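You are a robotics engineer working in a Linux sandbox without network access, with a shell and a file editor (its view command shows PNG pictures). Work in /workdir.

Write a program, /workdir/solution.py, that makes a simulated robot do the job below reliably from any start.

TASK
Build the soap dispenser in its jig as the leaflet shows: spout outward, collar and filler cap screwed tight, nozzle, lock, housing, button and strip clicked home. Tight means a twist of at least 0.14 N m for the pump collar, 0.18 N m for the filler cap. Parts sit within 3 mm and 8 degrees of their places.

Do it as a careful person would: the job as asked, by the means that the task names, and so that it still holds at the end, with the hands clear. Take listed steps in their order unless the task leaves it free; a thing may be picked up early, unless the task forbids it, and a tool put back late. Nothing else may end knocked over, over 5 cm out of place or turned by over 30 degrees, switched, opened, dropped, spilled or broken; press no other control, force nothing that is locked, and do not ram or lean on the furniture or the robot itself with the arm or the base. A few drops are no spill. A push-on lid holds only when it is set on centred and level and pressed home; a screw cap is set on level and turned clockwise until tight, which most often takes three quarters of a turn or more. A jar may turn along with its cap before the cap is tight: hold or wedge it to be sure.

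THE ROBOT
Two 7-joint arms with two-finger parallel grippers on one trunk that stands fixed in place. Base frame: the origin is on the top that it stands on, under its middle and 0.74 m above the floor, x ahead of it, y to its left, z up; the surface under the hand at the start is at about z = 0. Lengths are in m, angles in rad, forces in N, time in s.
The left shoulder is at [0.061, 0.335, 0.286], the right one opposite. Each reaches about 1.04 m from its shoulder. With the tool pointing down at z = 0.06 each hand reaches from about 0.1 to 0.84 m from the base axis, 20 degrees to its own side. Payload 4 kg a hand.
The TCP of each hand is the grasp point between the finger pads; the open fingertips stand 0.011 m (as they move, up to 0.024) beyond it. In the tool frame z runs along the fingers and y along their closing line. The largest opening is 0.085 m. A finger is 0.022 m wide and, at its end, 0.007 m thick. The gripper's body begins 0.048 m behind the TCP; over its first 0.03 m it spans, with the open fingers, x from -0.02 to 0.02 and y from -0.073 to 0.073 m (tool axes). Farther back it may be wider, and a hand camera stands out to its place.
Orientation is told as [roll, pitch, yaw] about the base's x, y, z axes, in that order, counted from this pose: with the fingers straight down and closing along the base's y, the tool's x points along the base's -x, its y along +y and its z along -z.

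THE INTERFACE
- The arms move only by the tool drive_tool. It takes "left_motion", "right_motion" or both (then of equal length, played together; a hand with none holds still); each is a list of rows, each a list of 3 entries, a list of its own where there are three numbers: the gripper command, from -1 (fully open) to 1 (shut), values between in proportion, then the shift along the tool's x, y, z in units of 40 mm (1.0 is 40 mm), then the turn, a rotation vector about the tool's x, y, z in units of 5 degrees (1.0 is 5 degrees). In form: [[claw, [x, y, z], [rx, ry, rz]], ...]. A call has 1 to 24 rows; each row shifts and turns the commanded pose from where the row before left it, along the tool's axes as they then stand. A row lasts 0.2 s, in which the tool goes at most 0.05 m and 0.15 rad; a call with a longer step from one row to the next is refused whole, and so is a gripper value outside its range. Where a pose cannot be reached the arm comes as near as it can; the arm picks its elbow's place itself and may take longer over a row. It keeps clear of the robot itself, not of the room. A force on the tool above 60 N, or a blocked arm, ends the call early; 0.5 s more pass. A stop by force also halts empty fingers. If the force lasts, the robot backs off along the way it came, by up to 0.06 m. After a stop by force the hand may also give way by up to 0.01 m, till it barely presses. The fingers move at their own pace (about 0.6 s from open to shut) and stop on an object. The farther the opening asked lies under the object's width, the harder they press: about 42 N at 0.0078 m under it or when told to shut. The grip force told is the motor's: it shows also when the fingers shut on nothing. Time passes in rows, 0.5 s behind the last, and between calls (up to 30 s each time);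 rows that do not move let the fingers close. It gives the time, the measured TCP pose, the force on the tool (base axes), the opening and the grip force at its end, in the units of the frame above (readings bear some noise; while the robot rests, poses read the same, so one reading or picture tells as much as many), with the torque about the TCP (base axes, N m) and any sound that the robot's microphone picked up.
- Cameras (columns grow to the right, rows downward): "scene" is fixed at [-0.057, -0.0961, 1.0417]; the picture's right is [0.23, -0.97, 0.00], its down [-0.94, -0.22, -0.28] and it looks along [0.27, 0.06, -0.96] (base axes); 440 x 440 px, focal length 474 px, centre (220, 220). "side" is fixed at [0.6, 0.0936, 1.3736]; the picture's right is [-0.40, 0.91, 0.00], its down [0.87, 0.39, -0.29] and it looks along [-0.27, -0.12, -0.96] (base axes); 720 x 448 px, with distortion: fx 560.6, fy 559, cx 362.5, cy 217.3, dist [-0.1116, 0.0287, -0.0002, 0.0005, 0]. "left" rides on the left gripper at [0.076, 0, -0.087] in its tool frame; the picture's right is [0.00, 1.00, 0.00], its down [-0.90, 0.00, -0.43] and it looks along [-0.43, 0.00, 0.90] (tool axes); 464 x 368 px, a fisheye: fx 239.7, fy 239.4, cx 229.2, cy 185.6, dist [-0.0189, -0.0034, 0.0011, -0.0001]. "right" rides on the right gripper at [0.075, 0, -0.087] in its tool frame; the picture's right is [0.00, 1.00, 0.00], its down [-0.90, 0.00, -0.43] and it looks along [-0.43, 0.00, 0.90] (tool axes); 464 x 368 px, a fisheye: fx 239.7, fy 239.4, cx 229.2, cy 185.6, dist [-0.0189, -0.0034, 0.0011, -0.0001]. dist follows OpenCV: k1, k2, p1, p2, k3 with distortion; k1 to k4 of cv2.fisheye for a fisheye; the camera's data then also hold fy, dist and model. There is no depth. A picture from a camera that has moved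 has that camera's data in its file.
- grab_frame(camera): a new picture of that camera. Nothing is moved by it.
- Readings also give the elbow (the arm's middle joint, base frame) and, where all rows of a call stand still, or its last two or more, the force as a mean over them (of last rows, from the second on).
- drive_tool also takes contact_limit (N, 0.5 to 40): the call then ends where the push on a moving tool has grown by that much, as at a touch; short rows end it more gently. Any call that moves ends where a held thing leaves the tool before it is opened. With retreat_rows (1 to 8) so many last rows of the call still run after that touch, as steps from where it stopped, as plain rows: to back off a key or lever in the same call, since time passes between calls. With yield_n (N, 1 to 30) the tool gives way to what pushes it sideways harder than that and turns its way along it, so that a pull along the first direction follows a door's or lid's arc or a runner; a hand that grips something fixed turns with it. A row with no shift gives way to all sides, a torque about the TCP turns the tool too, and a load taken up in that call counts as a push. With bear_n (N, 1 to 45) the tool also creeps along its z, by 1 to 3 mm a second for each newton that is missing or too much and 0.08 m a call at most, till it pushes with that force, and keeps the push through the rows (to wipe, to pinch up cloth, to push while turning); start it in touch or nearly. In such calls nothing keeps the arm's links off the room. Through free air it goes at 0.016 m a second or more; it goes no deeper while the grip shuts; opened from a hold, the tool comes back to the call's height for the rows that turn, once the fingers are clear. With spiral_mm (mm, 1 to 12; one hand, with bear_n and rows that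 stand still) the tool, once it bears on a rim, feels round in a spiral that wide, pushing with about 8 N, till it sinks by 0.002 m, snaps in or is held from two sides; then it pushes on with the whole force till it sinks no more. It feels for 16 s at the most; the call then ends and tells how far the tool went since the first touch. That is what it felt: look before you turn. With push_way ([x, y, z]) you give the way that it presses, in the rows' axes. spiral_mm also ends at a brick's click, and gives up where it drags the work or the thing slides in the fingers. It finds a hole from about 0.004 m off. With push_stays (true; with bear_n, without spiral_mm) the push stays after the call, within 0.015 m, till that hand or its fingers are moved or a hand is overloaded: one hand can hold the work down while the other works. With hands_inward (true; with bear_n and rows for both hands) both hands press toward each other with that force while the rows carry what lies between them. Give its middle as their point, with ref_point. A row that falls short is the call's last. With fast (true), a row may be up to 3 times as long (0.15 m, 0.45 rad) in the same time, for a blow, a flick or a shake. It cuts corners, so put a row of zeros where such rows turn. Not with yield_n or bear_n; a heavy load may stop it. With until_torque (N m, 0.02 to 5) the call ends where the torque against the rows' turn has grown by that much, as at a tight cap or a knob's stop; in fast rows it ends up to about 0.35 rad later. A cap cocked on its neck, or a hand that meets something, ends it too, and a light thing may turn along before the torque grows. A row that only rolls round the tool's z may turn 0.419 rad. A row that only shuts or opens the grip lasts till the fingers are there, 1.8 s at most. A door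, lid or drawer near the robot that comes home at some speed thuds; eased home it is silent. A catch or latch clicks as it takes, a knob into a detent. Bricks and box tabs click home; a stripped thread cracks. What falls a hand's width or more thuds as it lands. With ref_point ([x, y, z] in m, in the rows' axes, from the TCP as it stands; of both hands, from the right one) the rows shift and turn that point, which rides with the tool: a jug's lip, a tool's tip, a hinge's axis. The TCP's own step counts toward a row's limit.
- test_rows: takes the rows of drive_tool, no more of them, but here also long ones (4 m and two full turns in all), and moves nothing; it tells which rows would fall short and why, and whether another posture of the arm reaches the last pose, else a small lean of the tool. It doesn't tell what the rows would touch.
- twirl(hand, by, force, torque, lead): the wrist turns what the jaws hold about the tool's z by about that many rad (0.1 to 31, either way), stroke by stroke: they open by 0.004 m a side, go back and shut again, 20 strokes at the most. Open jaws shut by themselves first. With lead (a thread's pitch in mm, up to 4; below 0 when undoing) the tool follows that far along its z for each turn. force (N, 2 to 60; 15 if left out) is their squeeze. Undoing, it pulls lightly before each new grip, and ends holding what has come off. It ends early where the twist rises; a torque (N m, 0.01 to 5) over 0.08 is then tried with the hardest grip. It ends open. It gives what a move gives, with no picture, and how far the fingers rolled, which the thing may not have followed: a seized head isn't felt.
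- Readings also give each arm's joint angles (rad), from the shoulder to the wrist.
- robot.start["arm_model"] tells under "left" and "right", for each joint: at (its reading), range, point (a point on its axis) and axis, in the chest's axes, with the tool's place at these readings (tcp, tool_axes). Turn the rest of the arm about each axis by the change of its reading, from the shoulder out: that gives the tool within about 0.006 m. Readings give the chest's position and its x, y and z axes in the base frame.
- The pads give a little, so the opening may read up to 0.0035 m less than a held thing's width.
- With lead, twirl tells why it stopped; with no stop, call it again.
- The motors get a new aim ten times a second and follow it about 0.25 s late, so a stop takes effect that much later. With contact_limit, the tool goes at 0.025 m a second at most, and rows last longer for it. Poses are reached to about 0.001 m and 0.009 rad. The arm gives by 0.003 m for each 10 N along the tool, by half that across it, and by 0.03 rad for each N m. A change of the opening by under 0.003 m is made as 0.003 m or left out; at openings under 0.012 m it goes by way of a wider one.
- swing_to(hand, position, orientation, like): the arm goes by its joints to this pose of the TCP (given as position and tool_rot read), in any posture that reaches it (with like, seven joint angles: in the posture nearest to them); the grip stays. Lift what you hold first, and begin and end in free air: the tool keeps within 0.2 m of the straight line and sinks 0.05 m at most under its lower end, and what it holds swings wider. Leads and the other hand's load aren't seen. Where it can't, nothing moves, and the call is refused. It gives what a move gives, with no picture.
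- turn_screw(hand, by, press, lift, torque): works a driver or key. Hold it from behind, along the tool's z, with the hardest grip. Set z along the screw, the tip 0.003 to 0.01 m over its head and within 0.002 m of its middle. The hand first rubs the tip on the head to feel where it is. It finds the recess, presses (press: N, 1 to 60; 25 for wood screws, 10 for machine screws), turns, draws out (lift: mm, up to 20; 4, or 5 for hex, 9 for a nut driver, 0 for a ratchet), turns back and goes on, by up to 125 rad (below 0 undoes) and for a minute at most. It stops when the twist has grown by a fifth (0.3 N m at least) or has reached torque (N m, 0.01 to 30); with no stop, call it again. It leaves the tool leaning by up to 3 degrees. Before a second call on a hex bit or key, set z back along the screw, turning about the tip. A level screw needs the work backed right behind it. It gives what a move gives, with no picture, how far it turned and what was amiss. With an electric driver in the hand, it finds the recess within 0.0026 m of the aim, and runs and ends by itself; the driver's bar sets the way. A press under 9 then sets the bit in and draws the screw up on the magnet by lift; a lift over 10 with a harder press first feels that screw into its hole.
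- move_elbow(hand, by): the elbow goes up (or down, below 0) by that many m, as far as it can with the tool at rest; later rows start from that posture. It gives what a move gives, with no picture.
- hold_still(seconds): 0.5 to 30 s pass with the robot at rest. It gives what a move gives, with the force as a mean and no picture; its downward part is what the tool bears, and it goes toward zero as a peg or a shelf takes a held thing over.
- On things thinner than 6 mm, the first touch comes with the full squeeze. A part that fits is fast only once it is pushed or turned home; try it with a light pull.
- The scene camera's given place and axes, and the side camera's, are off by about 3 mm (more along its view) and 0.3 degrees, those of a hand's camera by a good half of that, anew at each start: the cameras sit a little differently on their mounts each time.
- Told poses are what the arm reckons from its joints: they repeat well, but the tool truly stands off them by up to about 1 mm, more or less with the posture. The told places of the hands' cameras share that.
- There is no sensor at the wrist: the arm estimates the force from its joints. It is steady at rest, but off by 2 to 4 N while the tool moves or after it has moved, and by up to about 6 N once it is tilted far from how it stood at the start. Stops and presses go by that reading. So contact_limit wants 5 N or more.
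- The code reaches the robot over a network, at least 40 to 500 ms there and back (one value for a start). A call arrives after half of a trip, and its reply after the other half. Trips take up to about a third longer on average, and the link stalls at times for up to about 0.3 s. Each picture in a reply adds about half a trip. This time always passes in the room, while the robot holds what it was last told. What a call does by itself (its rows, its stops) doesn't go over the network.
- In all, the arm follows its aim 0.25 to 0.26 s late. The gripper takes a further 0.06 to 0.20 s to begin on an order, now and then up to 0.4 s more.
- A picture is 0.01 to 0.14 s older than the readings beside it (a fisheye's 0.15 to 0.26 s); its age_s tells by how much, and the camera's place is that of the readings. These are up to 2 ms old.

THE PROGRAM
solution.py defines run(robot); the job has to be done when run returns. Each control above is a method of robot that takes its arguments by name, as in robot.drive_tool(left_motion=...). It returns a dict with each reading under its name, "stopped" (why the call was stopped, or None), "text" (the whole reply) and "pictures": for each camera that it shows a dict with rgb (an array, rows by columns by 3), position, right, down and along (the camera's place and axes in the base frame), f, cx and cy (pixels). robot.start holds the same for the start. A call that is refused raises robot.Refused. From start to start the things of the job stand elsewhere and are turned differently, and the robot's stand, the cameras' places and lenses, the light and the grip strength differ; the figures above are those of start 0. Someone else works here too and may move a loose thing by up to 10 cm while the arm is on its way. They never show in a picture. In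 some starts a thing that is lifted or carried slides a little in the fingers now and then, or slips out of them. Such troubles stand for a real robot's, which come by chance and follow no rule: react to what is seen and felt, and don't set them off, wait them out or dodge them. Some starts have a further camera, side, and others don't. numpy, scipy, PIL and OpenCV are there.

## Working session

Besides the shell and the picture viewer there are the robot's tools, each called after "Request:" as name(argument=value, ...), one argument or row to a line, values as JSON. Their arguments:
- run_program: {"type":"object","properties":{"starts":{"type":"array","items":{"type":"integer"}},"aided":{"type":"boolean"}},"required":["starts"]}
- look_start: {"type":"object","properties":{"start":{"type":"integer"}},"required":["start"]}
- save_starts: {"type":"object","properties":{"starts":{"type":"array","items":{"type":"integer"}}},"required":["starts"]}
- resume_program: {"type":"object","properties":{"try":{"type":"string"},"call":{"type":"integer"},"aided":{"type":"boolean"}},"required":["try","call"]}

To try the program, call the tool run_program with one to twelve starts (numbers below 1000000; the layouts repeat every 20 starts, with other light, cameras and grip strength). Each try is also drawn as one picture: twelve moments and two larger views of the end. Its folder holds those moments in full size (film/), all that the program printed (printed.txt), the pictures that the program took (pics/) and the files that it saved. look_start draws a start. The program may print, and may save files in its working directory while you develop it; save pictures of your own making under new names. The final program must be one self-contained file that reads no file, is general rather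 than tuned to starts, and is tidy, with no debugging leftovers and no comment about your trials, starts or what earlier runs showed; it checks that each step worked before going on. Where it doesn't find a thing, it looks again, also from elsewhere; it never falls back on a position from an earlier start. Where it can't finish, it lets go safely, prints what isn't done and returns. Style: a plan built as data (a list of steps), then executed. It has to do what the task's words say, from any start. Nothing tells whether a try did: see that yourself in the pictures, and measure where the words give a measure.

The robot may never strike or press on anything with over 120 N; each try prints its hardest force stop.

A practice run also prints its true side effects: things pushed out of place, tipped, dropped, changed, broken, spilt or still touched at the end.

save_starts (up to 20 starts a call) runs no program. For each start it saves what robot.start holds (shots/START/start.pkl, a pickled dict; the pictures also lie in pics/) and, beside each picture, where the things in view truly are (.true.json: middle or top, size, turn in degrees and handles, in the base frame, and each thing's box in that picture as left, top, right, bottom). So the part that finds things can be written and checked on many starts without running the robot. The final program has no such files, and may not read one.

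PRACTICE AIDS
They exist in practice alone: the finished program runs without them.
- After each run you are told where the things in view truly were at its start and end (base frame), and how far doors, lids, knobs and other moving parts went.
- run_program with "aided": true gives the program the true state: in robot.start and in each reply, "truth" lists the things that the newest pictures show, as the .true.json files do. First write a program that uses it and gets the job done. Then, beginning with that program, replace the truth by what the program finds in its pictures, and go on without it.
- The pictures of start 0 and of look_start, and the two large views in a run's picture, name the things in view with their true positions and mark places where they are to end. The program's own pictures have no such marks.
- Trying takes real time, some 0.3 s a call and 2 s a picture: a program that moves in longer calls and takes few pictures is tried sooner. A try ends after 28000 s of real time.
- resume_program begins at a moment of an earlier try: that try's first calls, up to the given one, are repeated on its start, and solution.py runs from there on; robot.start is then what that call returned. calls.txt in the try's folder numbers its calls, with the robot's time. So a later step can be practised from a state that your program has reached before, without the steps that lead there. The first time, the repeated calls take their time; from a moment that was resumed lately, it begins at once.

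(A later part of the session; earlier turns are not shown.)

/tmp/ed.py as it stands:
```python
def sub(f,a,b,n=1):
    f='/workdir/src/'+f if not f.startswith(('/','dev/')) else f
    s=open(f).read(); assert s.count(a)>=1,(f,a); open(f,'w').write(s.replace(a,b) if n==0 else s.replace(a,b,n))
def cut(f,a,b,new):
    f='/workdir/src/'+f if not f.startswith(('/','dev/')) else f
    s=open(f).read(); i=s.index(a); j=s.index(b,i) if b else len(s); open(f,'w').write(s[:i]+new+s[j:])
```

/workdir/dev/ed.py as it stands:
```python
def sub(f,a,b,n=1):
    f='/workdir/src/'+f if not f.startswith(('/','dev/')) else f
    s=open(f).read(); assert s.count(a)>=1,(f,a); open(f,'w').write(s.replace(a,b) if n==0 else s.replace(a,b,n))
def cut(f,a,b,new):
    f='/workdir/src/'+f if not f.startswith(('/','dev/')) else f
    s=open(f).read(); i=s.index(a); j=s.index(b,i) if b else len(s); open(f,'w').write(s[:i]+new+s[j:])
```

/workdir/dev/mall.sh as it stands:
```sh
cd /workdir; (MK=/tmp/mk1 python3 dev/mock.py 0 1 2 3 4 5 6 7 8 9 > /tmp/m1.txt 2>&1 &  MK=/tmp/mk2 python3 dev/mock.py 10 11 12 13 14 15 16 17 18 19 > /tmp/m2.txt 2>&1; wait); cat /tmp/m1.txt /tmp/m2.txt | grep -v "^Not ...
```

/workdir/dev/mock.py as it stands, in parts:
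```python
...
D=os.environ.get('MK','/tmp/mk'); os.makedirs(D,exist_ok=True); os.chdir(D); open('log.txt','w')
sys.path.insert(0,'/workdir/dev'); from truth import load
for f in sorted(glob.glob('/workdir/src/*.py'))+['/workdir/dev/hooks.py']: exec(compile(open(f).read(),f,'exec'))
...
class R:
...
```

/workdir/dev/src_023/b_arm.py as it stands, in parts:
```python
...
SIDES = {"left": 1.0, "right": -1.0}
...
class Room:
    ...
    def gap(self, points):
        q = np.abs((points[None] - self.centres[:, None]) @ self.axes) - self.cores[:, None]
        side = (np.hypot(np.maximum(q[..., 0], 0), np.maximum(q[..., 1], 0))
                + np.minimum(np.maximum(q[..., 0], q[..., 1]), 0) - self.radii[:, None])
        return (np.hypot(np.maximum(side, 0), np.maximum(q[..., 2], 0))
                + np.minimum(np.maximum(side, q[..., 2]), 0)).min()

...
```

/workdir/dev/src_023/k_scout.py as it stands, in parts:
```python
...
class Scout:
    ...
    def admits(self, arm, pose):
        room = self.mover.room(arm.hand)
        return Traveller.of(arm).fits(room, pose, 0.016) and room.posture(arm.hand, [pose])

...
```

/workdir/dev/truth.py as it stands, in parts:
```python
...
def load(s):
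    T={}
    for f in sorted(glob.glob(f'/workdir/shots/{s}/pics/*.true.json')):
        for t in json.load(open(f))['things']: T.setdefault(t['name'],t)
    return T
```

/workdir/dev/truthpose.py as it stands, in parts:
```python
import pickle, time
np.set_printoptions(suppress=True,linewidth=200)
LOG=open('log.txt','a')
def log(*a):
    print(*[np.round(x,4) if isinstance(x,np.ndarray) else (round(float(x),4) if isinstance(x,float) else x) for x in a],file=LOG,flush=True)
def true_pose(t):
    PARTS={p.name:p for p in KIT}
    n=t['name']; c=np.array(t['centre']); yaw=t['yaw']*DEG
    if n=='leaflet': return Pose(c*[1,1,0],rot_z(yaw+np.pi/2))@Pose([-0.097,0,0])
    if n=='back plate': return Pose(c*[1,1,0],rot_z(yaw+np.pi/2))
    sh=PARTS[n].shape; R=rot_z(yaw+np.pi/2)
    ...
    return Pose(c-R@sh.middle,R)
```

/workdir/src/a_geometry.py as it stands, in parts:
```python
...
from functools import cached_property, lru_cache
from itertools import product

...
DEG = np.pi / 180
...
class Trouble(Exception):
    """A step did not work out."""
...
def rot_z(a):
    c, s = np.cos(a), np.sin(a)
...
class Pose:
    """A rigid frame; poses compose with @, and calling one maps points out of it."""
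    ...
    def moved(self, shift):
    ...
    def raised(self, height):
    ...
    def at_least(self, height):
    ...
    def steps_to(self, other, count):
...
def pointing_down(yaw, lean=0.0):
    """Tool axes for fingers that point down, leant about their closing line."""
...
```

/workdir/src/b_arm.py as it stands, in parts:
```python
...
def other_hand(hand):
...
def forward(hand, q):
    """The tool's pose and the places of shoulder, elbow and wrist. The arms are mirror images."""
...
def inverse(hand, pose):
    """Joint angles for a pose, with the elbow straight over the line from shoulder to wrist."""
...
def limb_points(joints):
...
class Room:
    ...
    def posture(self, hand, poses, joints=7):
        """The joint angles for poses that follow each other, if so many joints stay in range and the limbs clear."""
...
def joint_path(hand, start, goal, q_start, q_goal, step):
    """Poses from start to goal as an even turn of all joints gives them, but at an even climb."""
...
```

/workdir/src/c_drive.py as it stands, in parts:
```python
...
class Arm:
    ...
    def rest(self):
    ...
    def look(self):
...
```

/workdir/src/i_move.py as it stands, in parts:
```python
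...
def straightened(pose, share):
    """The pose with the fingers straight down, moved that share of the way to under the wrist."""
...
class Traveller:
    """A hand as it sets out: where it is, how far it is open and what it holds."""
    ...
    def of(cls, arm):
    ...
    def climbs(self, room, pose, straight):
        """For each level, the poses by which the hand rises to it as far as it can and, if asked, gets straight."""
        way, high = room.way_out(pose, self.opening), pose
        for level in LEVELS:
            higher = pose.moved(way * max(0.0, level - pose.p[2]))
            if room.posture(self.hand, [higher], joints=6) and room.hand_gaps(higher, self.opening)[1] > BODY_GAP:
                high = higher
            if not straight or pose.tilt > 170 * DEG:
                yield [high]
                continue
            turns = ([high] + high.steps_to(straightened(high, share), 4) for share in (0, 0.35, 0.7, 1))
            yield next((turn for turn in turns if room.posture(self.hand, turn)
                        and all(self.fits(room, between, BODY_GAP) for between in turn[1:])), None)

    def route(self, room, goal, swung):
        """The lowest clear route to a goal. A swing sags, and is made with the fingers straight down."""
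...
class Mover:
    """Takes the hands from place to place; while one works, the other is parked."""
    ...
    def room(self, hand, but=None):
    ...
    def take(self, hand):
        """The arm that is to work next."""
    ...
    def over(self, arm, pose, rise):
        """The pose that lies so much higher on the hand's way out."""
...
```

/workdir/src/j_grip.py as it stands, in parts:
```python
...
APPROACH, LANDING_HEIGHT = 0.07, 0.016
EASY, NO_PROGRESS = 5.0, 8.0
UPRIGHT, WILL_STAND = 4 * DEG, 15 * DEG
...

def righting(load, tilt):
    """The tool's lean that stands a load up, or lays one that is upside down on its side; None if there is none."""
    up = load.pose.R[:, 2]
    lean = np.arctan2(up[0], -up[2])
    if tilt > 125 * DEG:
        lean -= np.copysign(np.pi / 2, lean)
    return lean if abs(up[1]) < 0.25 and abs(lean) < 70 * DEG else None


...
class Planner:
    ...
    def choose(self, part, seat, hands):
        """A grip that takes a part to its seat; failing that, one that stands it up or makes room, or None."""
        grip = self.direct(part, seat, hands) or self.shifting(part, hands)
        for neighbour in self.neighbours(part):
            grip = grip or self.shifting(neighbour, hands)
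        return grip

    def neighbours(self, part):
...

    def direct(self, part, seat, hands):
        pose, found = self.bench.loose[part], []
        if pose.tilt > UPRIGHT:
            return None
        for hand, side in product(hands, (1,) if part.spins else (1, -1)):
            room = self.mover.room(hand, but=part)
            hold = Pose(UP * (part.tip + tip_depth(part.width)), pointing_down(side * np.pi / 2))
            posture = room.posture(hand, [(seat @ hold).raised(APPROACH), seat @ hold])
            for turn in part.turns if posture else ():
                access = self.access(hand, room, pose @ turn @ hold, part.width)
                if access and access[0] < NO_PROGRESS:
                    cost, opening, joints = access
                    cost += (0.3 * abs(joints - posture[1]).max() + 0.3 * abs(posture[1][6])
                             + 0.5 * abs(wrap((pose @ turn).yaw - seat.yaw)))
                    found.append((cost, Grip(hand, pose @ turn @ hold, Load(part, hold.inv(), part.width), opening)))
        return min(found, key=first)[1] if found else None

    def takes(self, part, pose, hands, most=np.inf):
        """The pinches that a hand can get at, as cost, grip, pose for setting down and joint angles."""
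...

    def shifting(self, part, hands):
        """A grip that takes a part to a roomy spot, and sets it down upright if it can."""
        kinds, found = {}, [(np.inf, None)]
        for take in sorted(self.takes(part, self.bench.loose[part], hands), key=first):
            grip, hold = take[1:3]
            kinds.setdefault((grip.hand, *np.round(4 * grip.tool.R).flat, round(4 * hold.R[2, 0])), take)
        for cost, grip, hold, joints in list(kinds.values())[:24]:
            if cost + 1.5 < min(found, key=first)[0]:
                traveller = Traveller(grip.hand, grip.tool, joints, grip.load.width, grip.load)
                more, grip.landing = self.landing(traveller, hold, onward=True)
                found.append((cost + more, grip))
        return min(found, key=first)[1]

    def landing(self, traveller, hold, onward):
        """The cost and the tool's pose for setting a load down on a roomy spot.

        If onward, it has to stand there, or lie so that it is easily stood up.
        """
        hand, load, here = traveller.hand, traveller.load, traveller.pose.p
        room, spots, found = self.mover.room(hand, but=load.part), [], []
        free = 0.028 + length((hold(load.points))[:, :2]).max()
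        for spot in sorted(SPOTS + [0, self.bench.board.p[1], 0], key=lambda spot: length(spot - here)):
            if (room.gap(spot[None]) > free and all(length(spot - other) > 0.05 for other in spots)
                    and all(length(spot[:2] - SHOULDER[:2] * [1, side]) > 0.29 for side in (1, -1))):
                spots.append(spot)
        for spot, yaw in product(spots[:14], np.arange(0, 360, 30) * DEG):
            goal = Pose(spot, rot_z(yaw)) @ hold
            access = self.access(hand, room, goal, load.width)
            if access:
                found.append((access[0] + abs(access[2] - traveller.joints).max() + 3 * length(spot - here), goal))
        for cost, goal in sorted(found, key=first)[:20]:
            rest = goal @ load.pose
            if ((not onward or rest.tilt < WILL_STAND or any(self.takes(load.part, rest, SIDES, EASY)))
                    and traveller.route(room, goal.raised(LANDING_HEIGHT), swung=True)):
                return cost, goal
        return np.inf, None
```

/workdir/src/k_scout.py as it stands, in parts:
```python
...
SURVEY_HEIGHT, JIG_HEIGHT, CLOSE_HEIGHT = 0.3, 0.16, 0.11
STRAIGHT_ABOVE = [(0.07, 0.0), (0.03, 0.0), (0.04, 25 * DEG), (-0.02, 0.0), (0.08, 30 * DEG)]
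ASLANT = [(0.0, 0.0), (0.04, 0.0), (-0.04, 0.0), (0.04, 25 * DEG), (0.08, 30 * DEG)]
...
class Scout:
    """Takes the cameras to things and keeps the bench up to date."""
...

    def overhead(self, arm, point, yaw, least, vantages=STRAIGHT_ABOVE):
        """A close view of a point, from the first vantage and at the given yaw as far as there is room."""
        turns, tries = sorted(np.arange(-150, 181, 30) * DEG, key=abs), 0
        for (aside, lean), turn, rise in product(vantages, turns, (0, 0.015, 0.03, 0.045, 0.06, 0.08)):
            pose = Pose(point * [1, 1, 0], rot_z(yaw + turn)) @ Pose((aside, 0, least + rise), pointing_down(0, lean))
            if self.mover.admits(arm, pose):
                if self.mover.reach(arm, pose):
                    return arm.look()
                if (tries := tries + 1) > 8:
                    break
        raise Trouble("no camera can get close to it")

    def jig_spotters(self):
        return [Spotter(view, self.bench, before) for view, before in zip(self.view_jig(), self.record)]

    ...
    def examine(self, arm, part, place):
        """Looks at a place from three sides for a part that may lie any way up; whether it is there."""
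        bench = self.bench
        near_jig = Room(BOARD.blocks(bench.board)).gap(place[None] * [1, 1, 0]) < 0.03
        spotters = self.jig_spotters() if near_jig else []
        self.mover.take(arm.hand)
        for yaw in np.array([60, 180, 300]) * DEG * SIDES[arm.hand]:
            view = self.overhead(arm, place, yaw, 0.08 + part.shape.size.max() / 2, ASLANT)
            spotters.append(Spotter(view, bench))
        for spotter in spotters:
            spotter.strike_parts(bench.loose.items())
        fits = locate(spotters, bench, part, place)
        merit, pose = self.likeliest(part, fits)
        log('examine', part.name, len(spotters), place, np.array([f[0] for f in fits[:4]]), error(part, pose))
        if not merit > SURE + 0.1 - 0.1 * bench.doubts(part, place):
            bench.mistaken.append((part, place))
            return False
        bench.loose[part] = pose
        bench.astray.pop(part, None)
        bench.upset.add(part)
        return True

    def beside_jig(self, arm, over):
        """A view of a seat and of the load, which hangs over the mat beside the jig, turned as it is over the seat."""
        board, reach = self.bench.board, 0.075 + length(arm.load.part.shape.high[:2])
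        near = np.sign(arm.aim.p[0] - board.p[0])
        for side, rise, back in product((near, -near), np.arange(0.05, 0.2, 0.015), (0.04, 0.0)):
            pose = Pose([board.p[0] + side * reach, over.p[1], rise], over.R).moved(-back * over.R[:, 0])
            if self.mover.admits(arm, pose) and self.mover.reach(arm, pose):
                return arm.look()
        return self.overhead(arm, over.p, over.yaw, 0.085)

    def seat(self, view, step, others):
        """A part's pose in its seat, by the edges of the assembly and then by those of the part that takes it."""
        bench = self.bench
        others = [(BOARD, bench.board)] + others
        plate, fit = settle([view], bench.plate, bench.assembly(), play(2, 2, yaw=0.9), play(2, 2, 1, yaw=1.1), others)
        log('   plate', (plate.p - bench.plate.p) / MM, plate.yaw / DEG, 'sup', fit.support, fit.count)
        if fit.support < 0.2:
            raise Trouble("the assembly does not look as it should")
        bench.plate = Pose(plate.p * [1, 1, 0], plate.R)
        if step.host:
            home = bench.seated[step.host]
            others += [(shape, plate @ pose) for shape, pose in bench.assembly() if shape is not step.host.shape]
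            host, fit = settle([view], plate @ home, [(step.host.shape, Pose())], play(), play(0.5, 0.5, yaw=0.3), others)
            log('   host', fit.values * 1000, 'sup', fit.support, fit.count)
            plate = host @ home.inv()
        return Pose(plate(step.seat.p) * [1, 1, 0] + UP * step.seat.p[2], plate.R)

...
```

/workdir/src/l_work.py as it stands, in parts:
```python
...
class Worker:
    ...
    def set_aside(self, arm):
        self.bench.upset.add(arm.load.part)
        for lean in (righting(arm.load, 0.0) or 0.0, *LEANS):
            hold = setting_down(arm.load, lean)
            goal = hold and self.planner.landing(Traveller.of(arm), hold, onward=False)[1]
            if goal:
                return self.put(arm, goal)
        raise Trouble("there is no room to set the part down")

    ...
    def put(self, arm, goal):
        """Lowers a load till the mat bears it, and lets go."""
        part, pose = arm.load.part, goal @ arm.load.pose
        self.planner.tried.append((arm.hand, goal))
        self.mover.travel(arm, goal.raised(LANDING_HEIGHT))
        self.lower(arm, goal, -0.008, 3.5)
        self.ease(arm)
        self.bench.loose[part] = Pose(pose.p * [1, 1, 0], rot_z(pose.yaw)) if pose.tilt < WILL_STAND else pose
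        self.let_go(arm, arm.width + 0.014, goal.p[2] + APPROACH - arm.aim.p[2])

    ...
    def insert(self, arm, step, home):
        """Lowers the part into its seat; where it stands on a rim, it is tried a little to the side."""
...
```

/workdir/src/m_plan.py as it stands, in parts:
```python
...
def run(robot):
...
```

```bash
cd /workdir; python3 - <<'E'
import sys; sys.path.insert(0,'/workdir/dev')
from ed import *
f='j_grip.py'
sub(f,'''        grip = self.direct(part, seat, hands) or self.shifting(part, hands)
        for neighbour in self.neighbours(part):
            grip = grip or self.shifting(neighbour, hands)
''','''        def helps(rest):
            if rest.tilt < WILL_STAND:
                return self.direct(part, standing(rest), seat, SIDES)
            return any(self.takes(part, rest, SIDES, EASY))

        grip = self.direct(part, self.bench.loose[part], seat, hands) or self.shifting(part, hands, helps)
        for neighbour in self.neighbours(part):
            grip = grip or self.shifting(neighbour, hands)
''')
sub(f,'''    def direct(self, part, seat, hands):
        pose, found = self.bench.loose[part], []
        if pose.tilt > UPRIGHT:
            return None
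''','''    def direct(self, part, pose, seat, hands):
        """The grip from straight above by which an upright part goes to its seat, or None."""
        if pose.tilt > UPRIGHT:
            return None
        found = []
''')
sub(f,'def shifting(self, part, hands):','def shifting(self, part, hands, helps=None):')
sub(f,'self.landing(traveller, hold, onward=True)','self.landing(traveller, hold, helps)')
cut(f,'    def landing(','        hand, load, here','''    def landing(self, traveller, hold, helps=None):
        """The cost and the tool's pose for setting a load down on a roomy spot, in a way that helps if that is asked."""
''')
cut(f,'            rest = goal @ load.pose','                return cost, goal','''            if ((helps is None or helps(goal @ load.pose))
                    and traveller.route(room, goal.raised(LANDING_HEIGHT), swung=True)):
''')
sub(f,'def righting(','''def standing(pose):
    return Pose(pose.p * [1, 1, 0], rot_z(pose.yaw))


def righting(''')
sub('l_work.py','Pose(pose.p * [1, 1, 0], rot_z(pose.yaw)) if','standing(pose) if')
sub('l_work.py',', hold, onward=False)',', hold)')
E
for s in 4 8 14; do MK=/tmp/mk1 python3 dev/mock.py $s | head -1; grep -B3 -m1 TROUBLE /tmp/mk1/log.txt | cut -c1-230; done
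```

```text
== 4 lock barrel: no camera can get close to it
71/0/152    width 0.0197 0.0197 20.0 [0. 0. 0.]
72/0/153 travel left swing 5 6 5 z 0.115 0.115 [ 0.523 -0.073  0.056] -120.0 58.4417 [ 0.76  0.8   0.    1.64 -0.55  0.67 -1.45] [ 0.72  0.89  0.    1.1   0.    1.15 -1.76]
87/0/177       14:14.0[0.0,0.0](0,0,0) 12:12.0[0.0,0.0](0,0,0) 10:10.0[0.0,0.0](0,0,0) 8:8.0[0.0,0.0](0,0,0) 6:6.0[0.0,0.0](0,0,0) 4:4.0[0.0,0.0](0,0,0) 2:2.0[0.0,0.0](0,0,0) 0:-0.0[0.0,0.0](0,0,0) -2:-2.0[0.0,0.0](0,0,0) -4:-4.0[
89/0/180 TROUBLE lock barrel no camera can get close to it
== 8 pump body: no camera can get close to it
173/0/334 travel left swing 1 12 1 z 0.13 0.43 [0.48 0.41 0.43] 90.0 0.0 [0.75 0.44 0.   2.13 0.   0.57 0.82] [-0.19  0.28  0.    1.13  0.    1.73  1.76]
176/0/340 travel right swing 1 13 1 z 0.43 0.16 [ 0.316 -0.02   0.16 ] -90.0 0.0 [-0.19  0.28  0.    1.13  0.    1.73  1.76] [0.88 0.4  0.   1.88 0.   0.86 0.69]
179/0/352 travel right swing 1 24 1 z 0.16 0.43 [ 0.48 -0.41  0.43] -90.0 0.0 [ 0.88  0.4   0.    1.88  0.    0.86 -2.45] [-0.19  0.28  0.    1.13  0.    1.73  1.76]
180/0/356 TROUBLE pump body no camera can get close to it
== 14 push button: no camera can get close to it
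365/0/583    again [0. 0. 0.] pose [0. 0. 0.] 
376/0/599       28:28.0[0.0,0.0](0,0,0) 25:25.0[0.0,0.0](0,0,0) 22:22.0[0.0,0.0](0,0,0) 19:19.0[0.0,0.0](0,0,0) 16:16.0[0.0,0.0](0,0,0) 13:13.0[0.0,0.0](0,0,0) 10:10.0[0.0,0.0](0,0,0) 7:7.0[0.0,0.0](0,0,0) 4:4.0[0.0,0.0](0,0,0) 1:
380/0/603 travel left rows 1 3 1 z 0.1054 0.16 [0.416 0.08  0.16 ] 90.0 0.0 [ 0.47  0.49  0.    1.96 -0.    0.69  1.1 ] [0.61 0.46 0.   1.77 0.   0.91 0.96]
383/0/612 TROUBLE push button no camera can get close to it
```

```bash
cd /workdir; cat > /tmp/a.py <<'E'
import sys
S0=int(sys.argv[1]); sys.argv=['x']; __name__='m'
exec(open('/workdir/dev/mock.py').read())
S=S0; OUT=[]; N=[0]
_r=Mover.reach
def reach(s,arm,goal):
    ok=_r(s,arm,goal)
    if not ok and N[0]<2:
        N[0]+=1; room,T=s.room(arm.hand),Traveller.of(arm); print(arm.hand,'from',arm.aim.p,'goal',goal.p,goal.yaw/DEG,goal.tilt/DEG,'q',inverse(arm.hand,goal),'gap',room.gap(goal(T.outline)))
        for up,down in zip(T.climbs(room,T.pose,True),T.climbs(room,goal,True)):
            if not(up and down): print('  ',bool(up),bool(down)); continue
            po=room.posture(arm.hand,down[::-1]+[goal]); 
            ac=po and joint_path(arm.hand,up[-1],down[-1],T.joints,po[0],.045)
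            print('  ',up[-1].p[2].round(2),down[-1].p[2].round(2),po and (po[0][5].round(2),np.round(min(room.gap(p.raised(-.04)(T.outline)) for p in ac),3),np.round(room.gap(ac[-1].raised(-.04)(T.outline)),3),np.round(min(room.gap(limb_points(forward(arm.hand,q)[1])) for q in np.linspace(T.joints,po[0],7)),3)))
    return ok
Mover.reach=reach
run(R(S))
E
for s in 4 8 14; do python3 /tmp/a.py $s | head -14 | sed 's/np.float64//g' | cut -c1-200; done
```

```text
left from [ 0.52268397 -0.07267174  0.10982445] goal [0.52894772 0.0081774  0.11      ] 89.99999999999991 180.0 q [0.60144853 0.79098698 0.         1.32150617 0.         1.0290995  0.9693478 ] gap 0.0
   0.11 0.11 ((1.03), (0.011), (0.026), (0.115))
   0.11 0.11 ((1.03), (0.011), (0.026), (0.115))
   0.11 0.11 ((1.03), (0.011), (0.026), (0.115))
   0.11 0.11 ((1.03), (0.011), (0.026), (0.115))
   0.12 0.12 ((1.04), (0.014), (0.031), (0.114))
   0.12 0.13 ((1.08), (0.017), (0.046), (0.112))
   0.12 0.15 ((1.12), (0.021), (0.066), (0.108))
   0.12 0.17 ((1.17), (0.023), (0.086), (0.104))
   0.12 0.2 ((1.25), (0.024), (0.116), (0.099))
   0.12 0.25 ((1.39), (0.026), (0.12), (0.091))
   0.12 0.31 ((1.57), (0.028), (0.12), (0.081))
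   0.12 0.4 ((1.9), (0.024), (0.12), (0.067))
left from [ 0.52268397 -0.07267174  0.10982445] goal [0.52894772 0.0081774  0.125     ] 89.99999999999991 180.0 q [0.60144853 0.77254088 0.         1.3049482  0.         1.06410357 0.9693478 ] gap 0.0
pump body: no camera can get close to it
Not done: pump body, check valve, pump spring, blue piston, pump collar, pump housing, push button, soap tank, front strip, filler sieve, filler cap
push button: no camera can get close to it
Not done: push button, soap tank, front strip, filler sieve, filler cap
```

```bash
cd /workdir; python3 - <<'E'
import sys; sys.path.insert(0,'/workdir/dev')
from ed import *
sub('i_move.py','''            turns = ([high] + high.steps_to(straightened(high, share), 4) for share in (0, 0.35, 0.7, 1))
''','''            tops = (straightened(high, share).at_least(level) for share in (0, 0.35, 0.7, 1))
            turns = ([high] + high.steps_to(top, 4) for top in tops)
''')
E
cat > /tmp/a.py <<'E'
import sys
S0=int(sys.argv[1]); sys.argv=['x']; __name__='m'
exec(open('/workdir/dev/mock.py').read())
S=S0; OUT=[]; N=[0]
_o=Scout.overhead
def ov(s,arm,point,yaw,least,*a):
    try: return _o(s,arm,point,yaw,least,*a)
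    except Trouble:
        print(arm.hand,point,s.bench.board.p); room=s.mover.room(arm.hand)
        for y in range(0,360,60):
          for aside,lean in STRAIGHT_ABOVE[::2]:
            pose=Pose(point*[1,1,0],rot_z(y*DEG))@Pose((aside,0,0.15),pointing_down(0,lean)); q=inverse(arm.hand,pose)
            print(y,aside,q,'%.3f %.3f'%(room.gap(limb_points(forward(arm.hand,q)[1])),room.gap(pose(Traveller.of(arm).outline))))
        raise
Scout.overhead=ov
run(R(S))
E
for s in 8 14; do python3 /tmp/a.py $s | head -19 | cut -c1-200; done
```

```text
left [0.079   0.241   0.01975] [ 0.316 -0.02   0.   ]
0 0.07 [ 0.78539816 -0.18518016  0.          2.62362502  0.          0.7031478   2.35619449] 0.120 -0.007
0 0.04 [ 0.43847083  0.12634495  0.          2.49405645 -0.22523422  0.93296703  2.8753329 ] 0.120 0.013
0 0.08 [ 0.33733294  0.27173672  0.          2.35108327 -0.19471245  1.02611499  2.94853073] 0.120 0.043
60 0.07 [ 0.48385661 -0.42445407  0.          2.7253374   0.          0.84070932  1.61053849] 0.120 -0.043
60 0.04 [-0.51378791 -0.07868794  0.          2.71235046 -0.27598231  0.90854267  2.82261353] 0.114 -0.043
60 0.08 [-0.69756021  0.11184374  0.          2.60024977 -0.21410592  0.9375589   2.96370109] 0.120 -0.032
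120 0.07 [ 2.08418236 -0.55876969  0.          2.75092982  0.          0.94943252 -1.03698481] 0.066 -0.048
120 0.04 [-2.41583382 -0.17423676  0.          2.77567835  0.16337476  0.96298604 -2.94235682] 0.098 -0.042
120 0.08 [-2.28145678  0.05741904  0.          2.66970549  0.11593881  0.9337041  -3.04828854] 0.120 -0.048
180 0.07 [ 2.09115163 -0.26176491  0.          2.66578258  0.          0.73757498 -2.09115163] 0.120 -0.015
180 0.04 [ 2.61131027  0.05730687  0.          2.58036745  0.27524224  0.9050947  -2.82585153] 0.120 -0.016
180 0.08 [ 2.7503447   0.21190212  0.          2.45100603  0.23141753  0.98149189 -2.9286985 ] 0.120 0.021
240 0.07 [ 1.67732779 -0.11294969  0.          2.57389225  0.          0.68065009 -2.72452534] 0.120 0.002
240 0.04 [ 1.84405274  0.19519749  0.          2.39630773  0.12656146  0.9781399  -2.9848174 ] 0.063 0.001
240 0.08 [ 1.89544405  0.33650667  0.          2.23615123  0.11189237  1.08653921 -3.02099128] 0.008 -0.026
300 0.07 [ 1.22443536 -0.08946728  0.          2.55547125  0.          0.67558869  2.96435484] 0.120 0.007
300 0.04 [ 1.15573616  0.21852601  0.          2.36083301 -0.05453788  0.99698822  3.07278009] 0.120 0.029
300 0.08 [ 1.13425743  0.35947885  0.          2.19400524 -0.04854368  1.11053508  3.08772482] 0.120 0.080
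left [0.146  0.319  0.0075] [0.416 0.08  0.   ]
0 0.07 [ 0.0703963  -0.09670628  0.          2.56127152  0.          0.67702742  3.07119635] 0.120 0.007
0 0.04 [ 0.04280866  0.21516729  0.          2.36600854 -0.0215437   0.99650403  3.11449529] 0.120 0.028
0 0.08 [ 0.03428119  0.35686636  0.          2.19883069 -0.01914051  1.10931298  3.12042503] 0.120 0.080
60 0.07 [-0.38918056 -0.17010627  0.          2.61408223  0.          0.69761669  2.48357566] 0.120 -0.013
60 0.04 [-0.67401943  0.14524328  0.          2.46832228 -0.19106852  0.94641128  2.91321099] 0.120 0.015
60 0.08 [-0.75741393  0.28988234  0.          2.3195213  -0.16608271  1.04359048  2.97302157] 0.120 0.048
120 0.07 [-0.77170197 -0.3812157   0.          2.71297345  0.          0.80983491  1.81889952] 0.120 -0.046
120 0.04 [-1.56641544 -0.03353959  0.          2.6742132  -0.2747056   0.90250917  2.82824636] 0.120 -0.046
120 0.08 [-1.73252824  0.14358314  0.          2.5556975  -0.2195349   0.94896082  2.95406636] 0.120 -0.027
180 0.07 [ 0.60228735 -0.62757109  0.          2.75777463  0.          1.01138912 -0.60228735] 0.119 -0.042
180 0.04 [ 3.0125965  -0.18550627  0.          2.78172383  0.06552904  0.9795151  -3.06113041] 0.097 -0.047
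180 0.08 [ 3.06777743  0.05393805  0.          2.67383074  0.04578634  0.93674323 -3.1047746 ] 0.120 -0.048
240 0.07 [ 0.95201294 -0.31492629  0.          2.6893408   0.          0.76717815 -1.99921049] 0.120 -0.032
240 0.04 [ 1.56702191  0.01942009  0.          2.62229632  0.2746183   0.90158438 -2.82896379] 0.120 -0.042
240 0.08 [ 1.71617077  0.18268331  0.          2.49714163  0.22632066  0.96635512 -2.94028707] 0.086 -0.006
300 0.07 [ 0.53445382 -0.14096474  0.          2.59439862  0.          0.68815878 -2.62884893] 0.120 -0.009
300 0.04 [ 0.74762605  0.17243425  0.          2.42981691  0.15241709  0.96395365 -2.95602662] 0.120 0.016
300 0.08 [ 0.81154765  0.31536813  0.          2.27433153  0.13367934  1.06723857 -3.00137457] 0.120 0.058
```

```bash
cd /workdir; python3 - <<'E'
import sys; sys.path.insert(0,'/workdir/dev')
from ed import *
f='k_scout.py'
cut(f,'STRAIGHT_ABOVE =','SURE =','''AWKWARD = [(0.04, 25 * DEG), (0.08, 30 * DEG), (-0.03, -15 * DEG), (0.06, 45 * DEG), (-0.06, -30 * DEG)]
STRAIGHT_ABOVE = [(0.07, 0.0), (0.03, 0.0), (-0.02, 0.0)] + AWKWARD
ASLANT = [(0.0, 0.0), (0.04, 0.0), (-0.04, 0.0)] + AWKWARD
''')
cut(f,'    def overhead','    def jig_spotters','''    def look_from(self, arm, poses):
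        """A view from the first of the poses that the hand gets to, or None."""
        for pose in islice((pose for pose in poses if self.mover.admits(arm, pose)), 8):
            if self.mover.reach(arm, pose):
                return arm.look()
        return None

    def overhead(self, arm, point, yaw, least, vantages=STRAIGHT_ABOVE):
        """A close view of a point by this hand, from the first vantage and at the given yaw, as far as there is room."""
        turns = sorted(np.arange(-150, 181, 30) * DEG, key=abs)
        poses = [Pose(point * [1, 1, 0], rot_z(yaw + turn)) @ Pose((aside, 0, least + rise), pointing_down(0, lean))
                 for (aside, lean), turn, rise in product(vantages, turns, (0, 0.015, 0.03, 0.045, 0.06, 0.08))]
        for hand in [arm.hand] if arm.load else [arm.hand, other_hand(arm.hand)]:
            view = self.look_from(self.mover.take(hand), poses)
            if view:
                return view
        raise Trouble("no camera can get close to it")

''')
cut(f,'        for side, rise, back in','    def seat','''        poses = [Pose([board.p[0] + side * reach, over.p[1], rise], over.R).moved(-back * over.R[:, 0])
                 for side, rise, back in product((near, -near), np.arange(0.05, 0.2, 0.015), (0.04, 0.0))]
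        return self.look_from(arm, poses) or self.overhead(arm, over.p, over.yaw, 0.085)

''')
sub(f,'''        self.mover.take(arm.hand)
        for yaw''','''        for yaw''')
sub('a_geometry.py','import product','import islice, product')
E
bash dev/mall.sh
```

```text
== 0 ok   t 909 calls 547 cpu 39 barrel:r L35/51 g18; nozzle:l L45/45 g55; strip:r L35/35 g46
== 1 ok   t 825 calls 514 cpu 31 barrel:r L35/51 g34; nozzle:l L35/55 g6
== 2 ok   t 964 calls 576 cpu 39 barrel:r L45/41 g19; nozzle:l L35/55 g16; body:r L35/35 g23; collar:l L35/35 g60
== 3 ok   t 979 calls 598 cpu 41 seal:r L35/35 g30; barrel:r L0/0 g20; barrel:r L35/51 g33; nozzle:r L35/55 g25; valve:r g5; button:l L35/35 g29
== 4 ok   t 915 calls 586 cpu 48 barrel:l L20/58 g27; nozzle:l L0/0 g27; nozzle:l L35/55 g28; piston:l L20/20 g63; button:l L35/35 g31
== 5 ok   t 1203 calls 758 cpu 187 seal:l L20/20 g12; barrel:r L20/58 g11; nozzle:l L20/20 g29; nozzle:r L35/55 g14; collar:l L35/35 g51; housing:l L35/35 g29; button:l L20/20 g90; tank:l L2
== 6 ok   t 1123 calls 682 cpu 68 seal:r L20/20 g28; barrel:r L20/58 g31; nozzle:l L45/45 g43; spring:l L35/35 g28; housing:l L20/20 g49; button:l L20/20 g70; sieve:r L35/35 g52; cap:r L35/3
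== 7 ok   t 812 calls 510 cpu 21 barrel:l L20/58 g28; nozzle:l L35/55 g70
== 8 ok   t 1024 calls 602 cpu 51 barrel:l L45/41 g42; nozzle:l L35/55 g38; body:l L45/45 g10; housing:r L20/20 g33; sieve:r L35/35 g28
== 9 ok   t 973 calls 619 cpu 45 barrel:l L20/58 g22; nozzle:l L35/55 g43; body:l L35/35 g38; spring:l L35/35 g27; collar:l L20/20 g48; button:l L20/20 g120
== 10 ok   t 878 calls 541 cpu 33 barrel:l L35/51 g39; nozzle:l L20/20 g103; nozzle:r L35/55 g56
== 11 ok   t 964 calls 595 cpu 38 barrel:l L35/51 g14; nozzle:l L35/35 g43; nozzle:l L35/55 g11; tank:r L35/35 g53; cap:r L20/20 g16
== 12 ok   t 960 calls 597 cpu 38 barrel:l L45/41 g92; nozzle:l L45/45 g7; button:l L20/20 g49; tank:l L20/20 g64; cap:l L35/35 g35
== 13 ok   t 911 calls 569 cpu 40 barrel:l L0/0 g2; barrel:l L35/51 g19; nozzle:l L35/55 g17; button:l L35/35 g20
== 14 ok   t 903 calls 565 cpu 33 barrel:l L35/51 g30; nozzle:l L0/0 g59; nozzle:l L45/45 g40; collar:l g5; button:l L35/35 g13
== 15 ok   t 907 calls 545 cpu 39 barrel:l L35/51 g40; nozzle:l L20/20 g18; nozzle:l L45/45 g41
== 16 ok   t 864 calls 519 cpu 23 barrel:l L20/58 g13; nozzle:l L35/55 g9
== 17 ok   t 838 calls 516 cpu 126 barrel:l L20/58 g37; nozzle:l L45/45 g80
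== 18 ok   t 826 calls 514 cpu 24 barrel:l L20/58 g13; nozzle:l L35/55 g36
== 19 ok   t 870 calls 519 cpu 22 barrel:r L20/58 g24; nozzle:l L35/55 g68
```

```bash
cd /workdir && ./build.sh && wc -l solution.py src/* && ls runs | tail -5 && cat build.sh
```

```text
2144 solution.py
  2144 solution.py
   117 src/a_geometry.py
   152 src/b_arm.py
   124 src/c_drive.py
   147 src/d_shapes.py
   216 src/e_camera.py
    86 src/f_parts.py
    57 src/g_bench.py
   341 src/h_find.py
   180 src/i_move.py
   185 src/j_grip.py
   234 src/k_scout.py
   248 src/l_work.py
    30 src/m_plan.py
  4261 total
023_start5
023_start57
023_start6
023_start8
023_start9
#!/bin/bash
# dev build: with logs;  "final": without
cd /workdir
if [ "$1" = final ]; then cat src/*.py | grep -vE "^\s*(log\(|trace = \[\]|trace\.append)" > solution.py
else cat src/*.py dev/hooks.py $@ > solution.py; fi
python3 -m py_compile solution.py && wc -l solution.py
```

Request:
run_program(
  starts=[0,9],
  aided=true,
)

```text
start 0: the program ran to its end; ended at 1948 s after 979 calls; force stops 0; side effects: none; picture: runs/024_start0/film.png
truly, at the start (base frame, m): pump body middle [0.218, -0.02, 0.02], turned -31.0 degrees; check valve middle [0.219, 0.149, 0.011], turned -120.0 degrees; pump spring middle [0.464, 0.053, 0.011], turned -167.0 degrees; blue piston middle [0.46, 0.148, 0.02], turned 69.0 degrees; tank seal middle [0.286, -0.347, 0.005], turned -14.0 degrees; soap tank middle [0.394, -0.316, 0.028], turned 88.0 degrees; filler sieve middle [0.135, -0.109, 0.011], turned 161.0 degrees; pump collar middle [0.242, 0.051, 0.007], turned -132.0 degrees; soap nozzle middle [0.371, 0.204, 0.006], turned 105.0 degrees; lock barrel middle [0.311, 0.231, 0.009], turned 124.0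 degrees; pump housing middle [0.303, 0.305, 0.024], turned -139.0 degrees; push button middle [0.521, 0.17, 0.008], turned -31.0 degrees; filler cap middle [0.292, -0.29, 0.009], turned 78.0 degrees; front strip middle [0.194, -0.316, 0.006], turned -49.0 degrees; leaflet middle [0.641, -0.152, 0.133], turned -90.0 degrees; back plate middle [0.366, -0.07, 0.024], turned -90.0 degrees
truly, at the end (base frame, m): pump body middle [0.365, 0.001, 0.034], turned 1.0 degrees; check valve middle [0.365, 0.001, 0.029], turned -123.0 degrees; pump spring middle [0.365, 0.001, 0.033], turned -160.0 degrees; blue piston middle [0.365, 0.0, 0.063], turned 66.0 degrees; tank seal middle [0.365, -0.059, 0.019], turned -17.0 degrees; soap tank middle [0.509, 0.151, 0.063], turned 90.0 degrees; filler sieve middle [0.135, -0.109, 0.011], turned 161.0 degrees; pump collar middle [0.365, 0.001, 0.05], turned -130.0 degrees; soap nozzle middle [0.365, 0.049, 0.027], turned -89.0 degrees; lock barrel middle [0.365, -0.182, 0.03], turned 127.0 degrees; pump housing middle [0.365, 0.001, 0.038], turned 180.0 degrees; push button middle [0.365, 0.0, 0.08], turned -30.0 degrees; filler cap middle [0.292, -0.29, 0.009], turned 78.0 degrees; front strip middle [0.194, -0.316, 0.006], turned -49.0 degrees; back plate middle [0.365, -0.069, 0.024], turned -90.0 degrees; leaflet middle [0.641, -0.152, 0.133], turned -90.0 degrees
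lock barrel: it slipped in the fingers
  return _methods._mean(a, axis=axis, dtype=dtype,
  ret = ret.dtype.type(ret / rcount)
soap tank: it does not go into its seat
soap tank: there is no clear way for the left hand
soap tank: it slipped in the fingers
soap tank: there is no clear way for the left hand
soap tank: there is no clear way for the left hand
soap tank: there is no clear way for the left hand
soap tank: there is no clear way for the left hand
soap tank: there is no clear way for the left hand
hands: there is no clear way for the left hand
hands: there is no clear way for the left hand
hands: there is no clear way for the left hand
hands: there is no clear way for the left hand
hands: there is no clear way for the left hand
hands: there is no clear way for the left hand
hands: there is no clear way for the left hand
hands: there is no clear way for the left hand
Not done: soap tank, front strip, filler sieve, filler cap

start 9: the program ran to its end; ended at 1769 s after 947 calls; force stops 0; side effects: none; picture: runs/024_start9/film.png
truly, at the start (base frame, m): pump body middle [0.075, 0.123, 0.02], turned 84.0 degrees; check valve middle [0.166, 0.095, 0.011], turned -4.0 degrees; pump spring middle [0.159, 0.3, 0.011], turned -122.0 degrees; blue piston middle [0.169, -0.189, 0.02], turned -163.0 degrees; tank seal middle [0.413, 0.07, 0.005], turned -62.0 degrees; soap tank middle [0.233, -0.281, 0.028], turned -51.0 degrees; filler sieve middle [0.412, -0.106, 0.011], turned 103.0 degrees; pump collar middle [0.12, 0.044, 0.007], turned 145.0 degrees; soap nozzle middle [0.263, 0.277, 0.006], turned 117.0 degrees; lock barrel middle [0.177, -0.073, 0.009], turned 95.0 degrees; pump housing middle [0.417, 0.261, 0.024], turned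 100.0 degrees; push button middle [0.303, 0.37, 0.008], turned -115.0 degrees; filler cap middle [0.414, 0.009, 0.009], turned -157.0 degrees; front strip middle [0.139, -0.14, 0.006], turned -174.0 degrees; leaflet middle [0.576, -0.028, 0.133], turned -93.0 degrees; pressure gauge middle [0.346, -0.41, 0.026], turned -90.0 degrees
truly, at the end (base frame, m): pump body middle [0.316, 0.1, 0.034], turned 90.0 degrees; check valve middle [0.316, 0.1, 0.029], turned -8.0 degrees; pump spring middle [0.317, 0.1, 0.033], turned -162.0 degrees; blue piston middle [0.316, 0.1, 0.063], turned 174.0 degrees; tank seal middle [0.316, 0.04, 0.019], turned -57.0 degrees; soap tank middle [0.316, -0.002, 0.052], turned -89.0 degrees; filler sieve middle [0.317, -0.043, 0.077], turned 104.0 degrees; pump collar middle [0.316, 0.1, 0.05], turned 159.0 degrees; soap nozzle middle [0.316, 0.149, 0.027], turned -93.0 degrees; lock barrel middle [0.317, -0.083, 0.03], turned -29.0 degrees; pump housing middle [0.316, 0.1, 0.038], turned 90.0 degrees; push button middle [0.316, 0.1, 0.08], turned -129.0 degrees; filler cap middle [0.317, -0.043, 0.081], turned -33.0 degrees; front strip middle [0.316, 0.02, 0.07], turned -89.0 degrees; pressure gauge middle [0.346, -0.41, 0.026], turned -90.0 degrees
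soap nozzle: there is no clear way for the left hand
  return _methods._mean(a, axis=axis, dtype=dtype,
  ret = ret.dtype.type(ret / rcount)
The dispenser is built.
```

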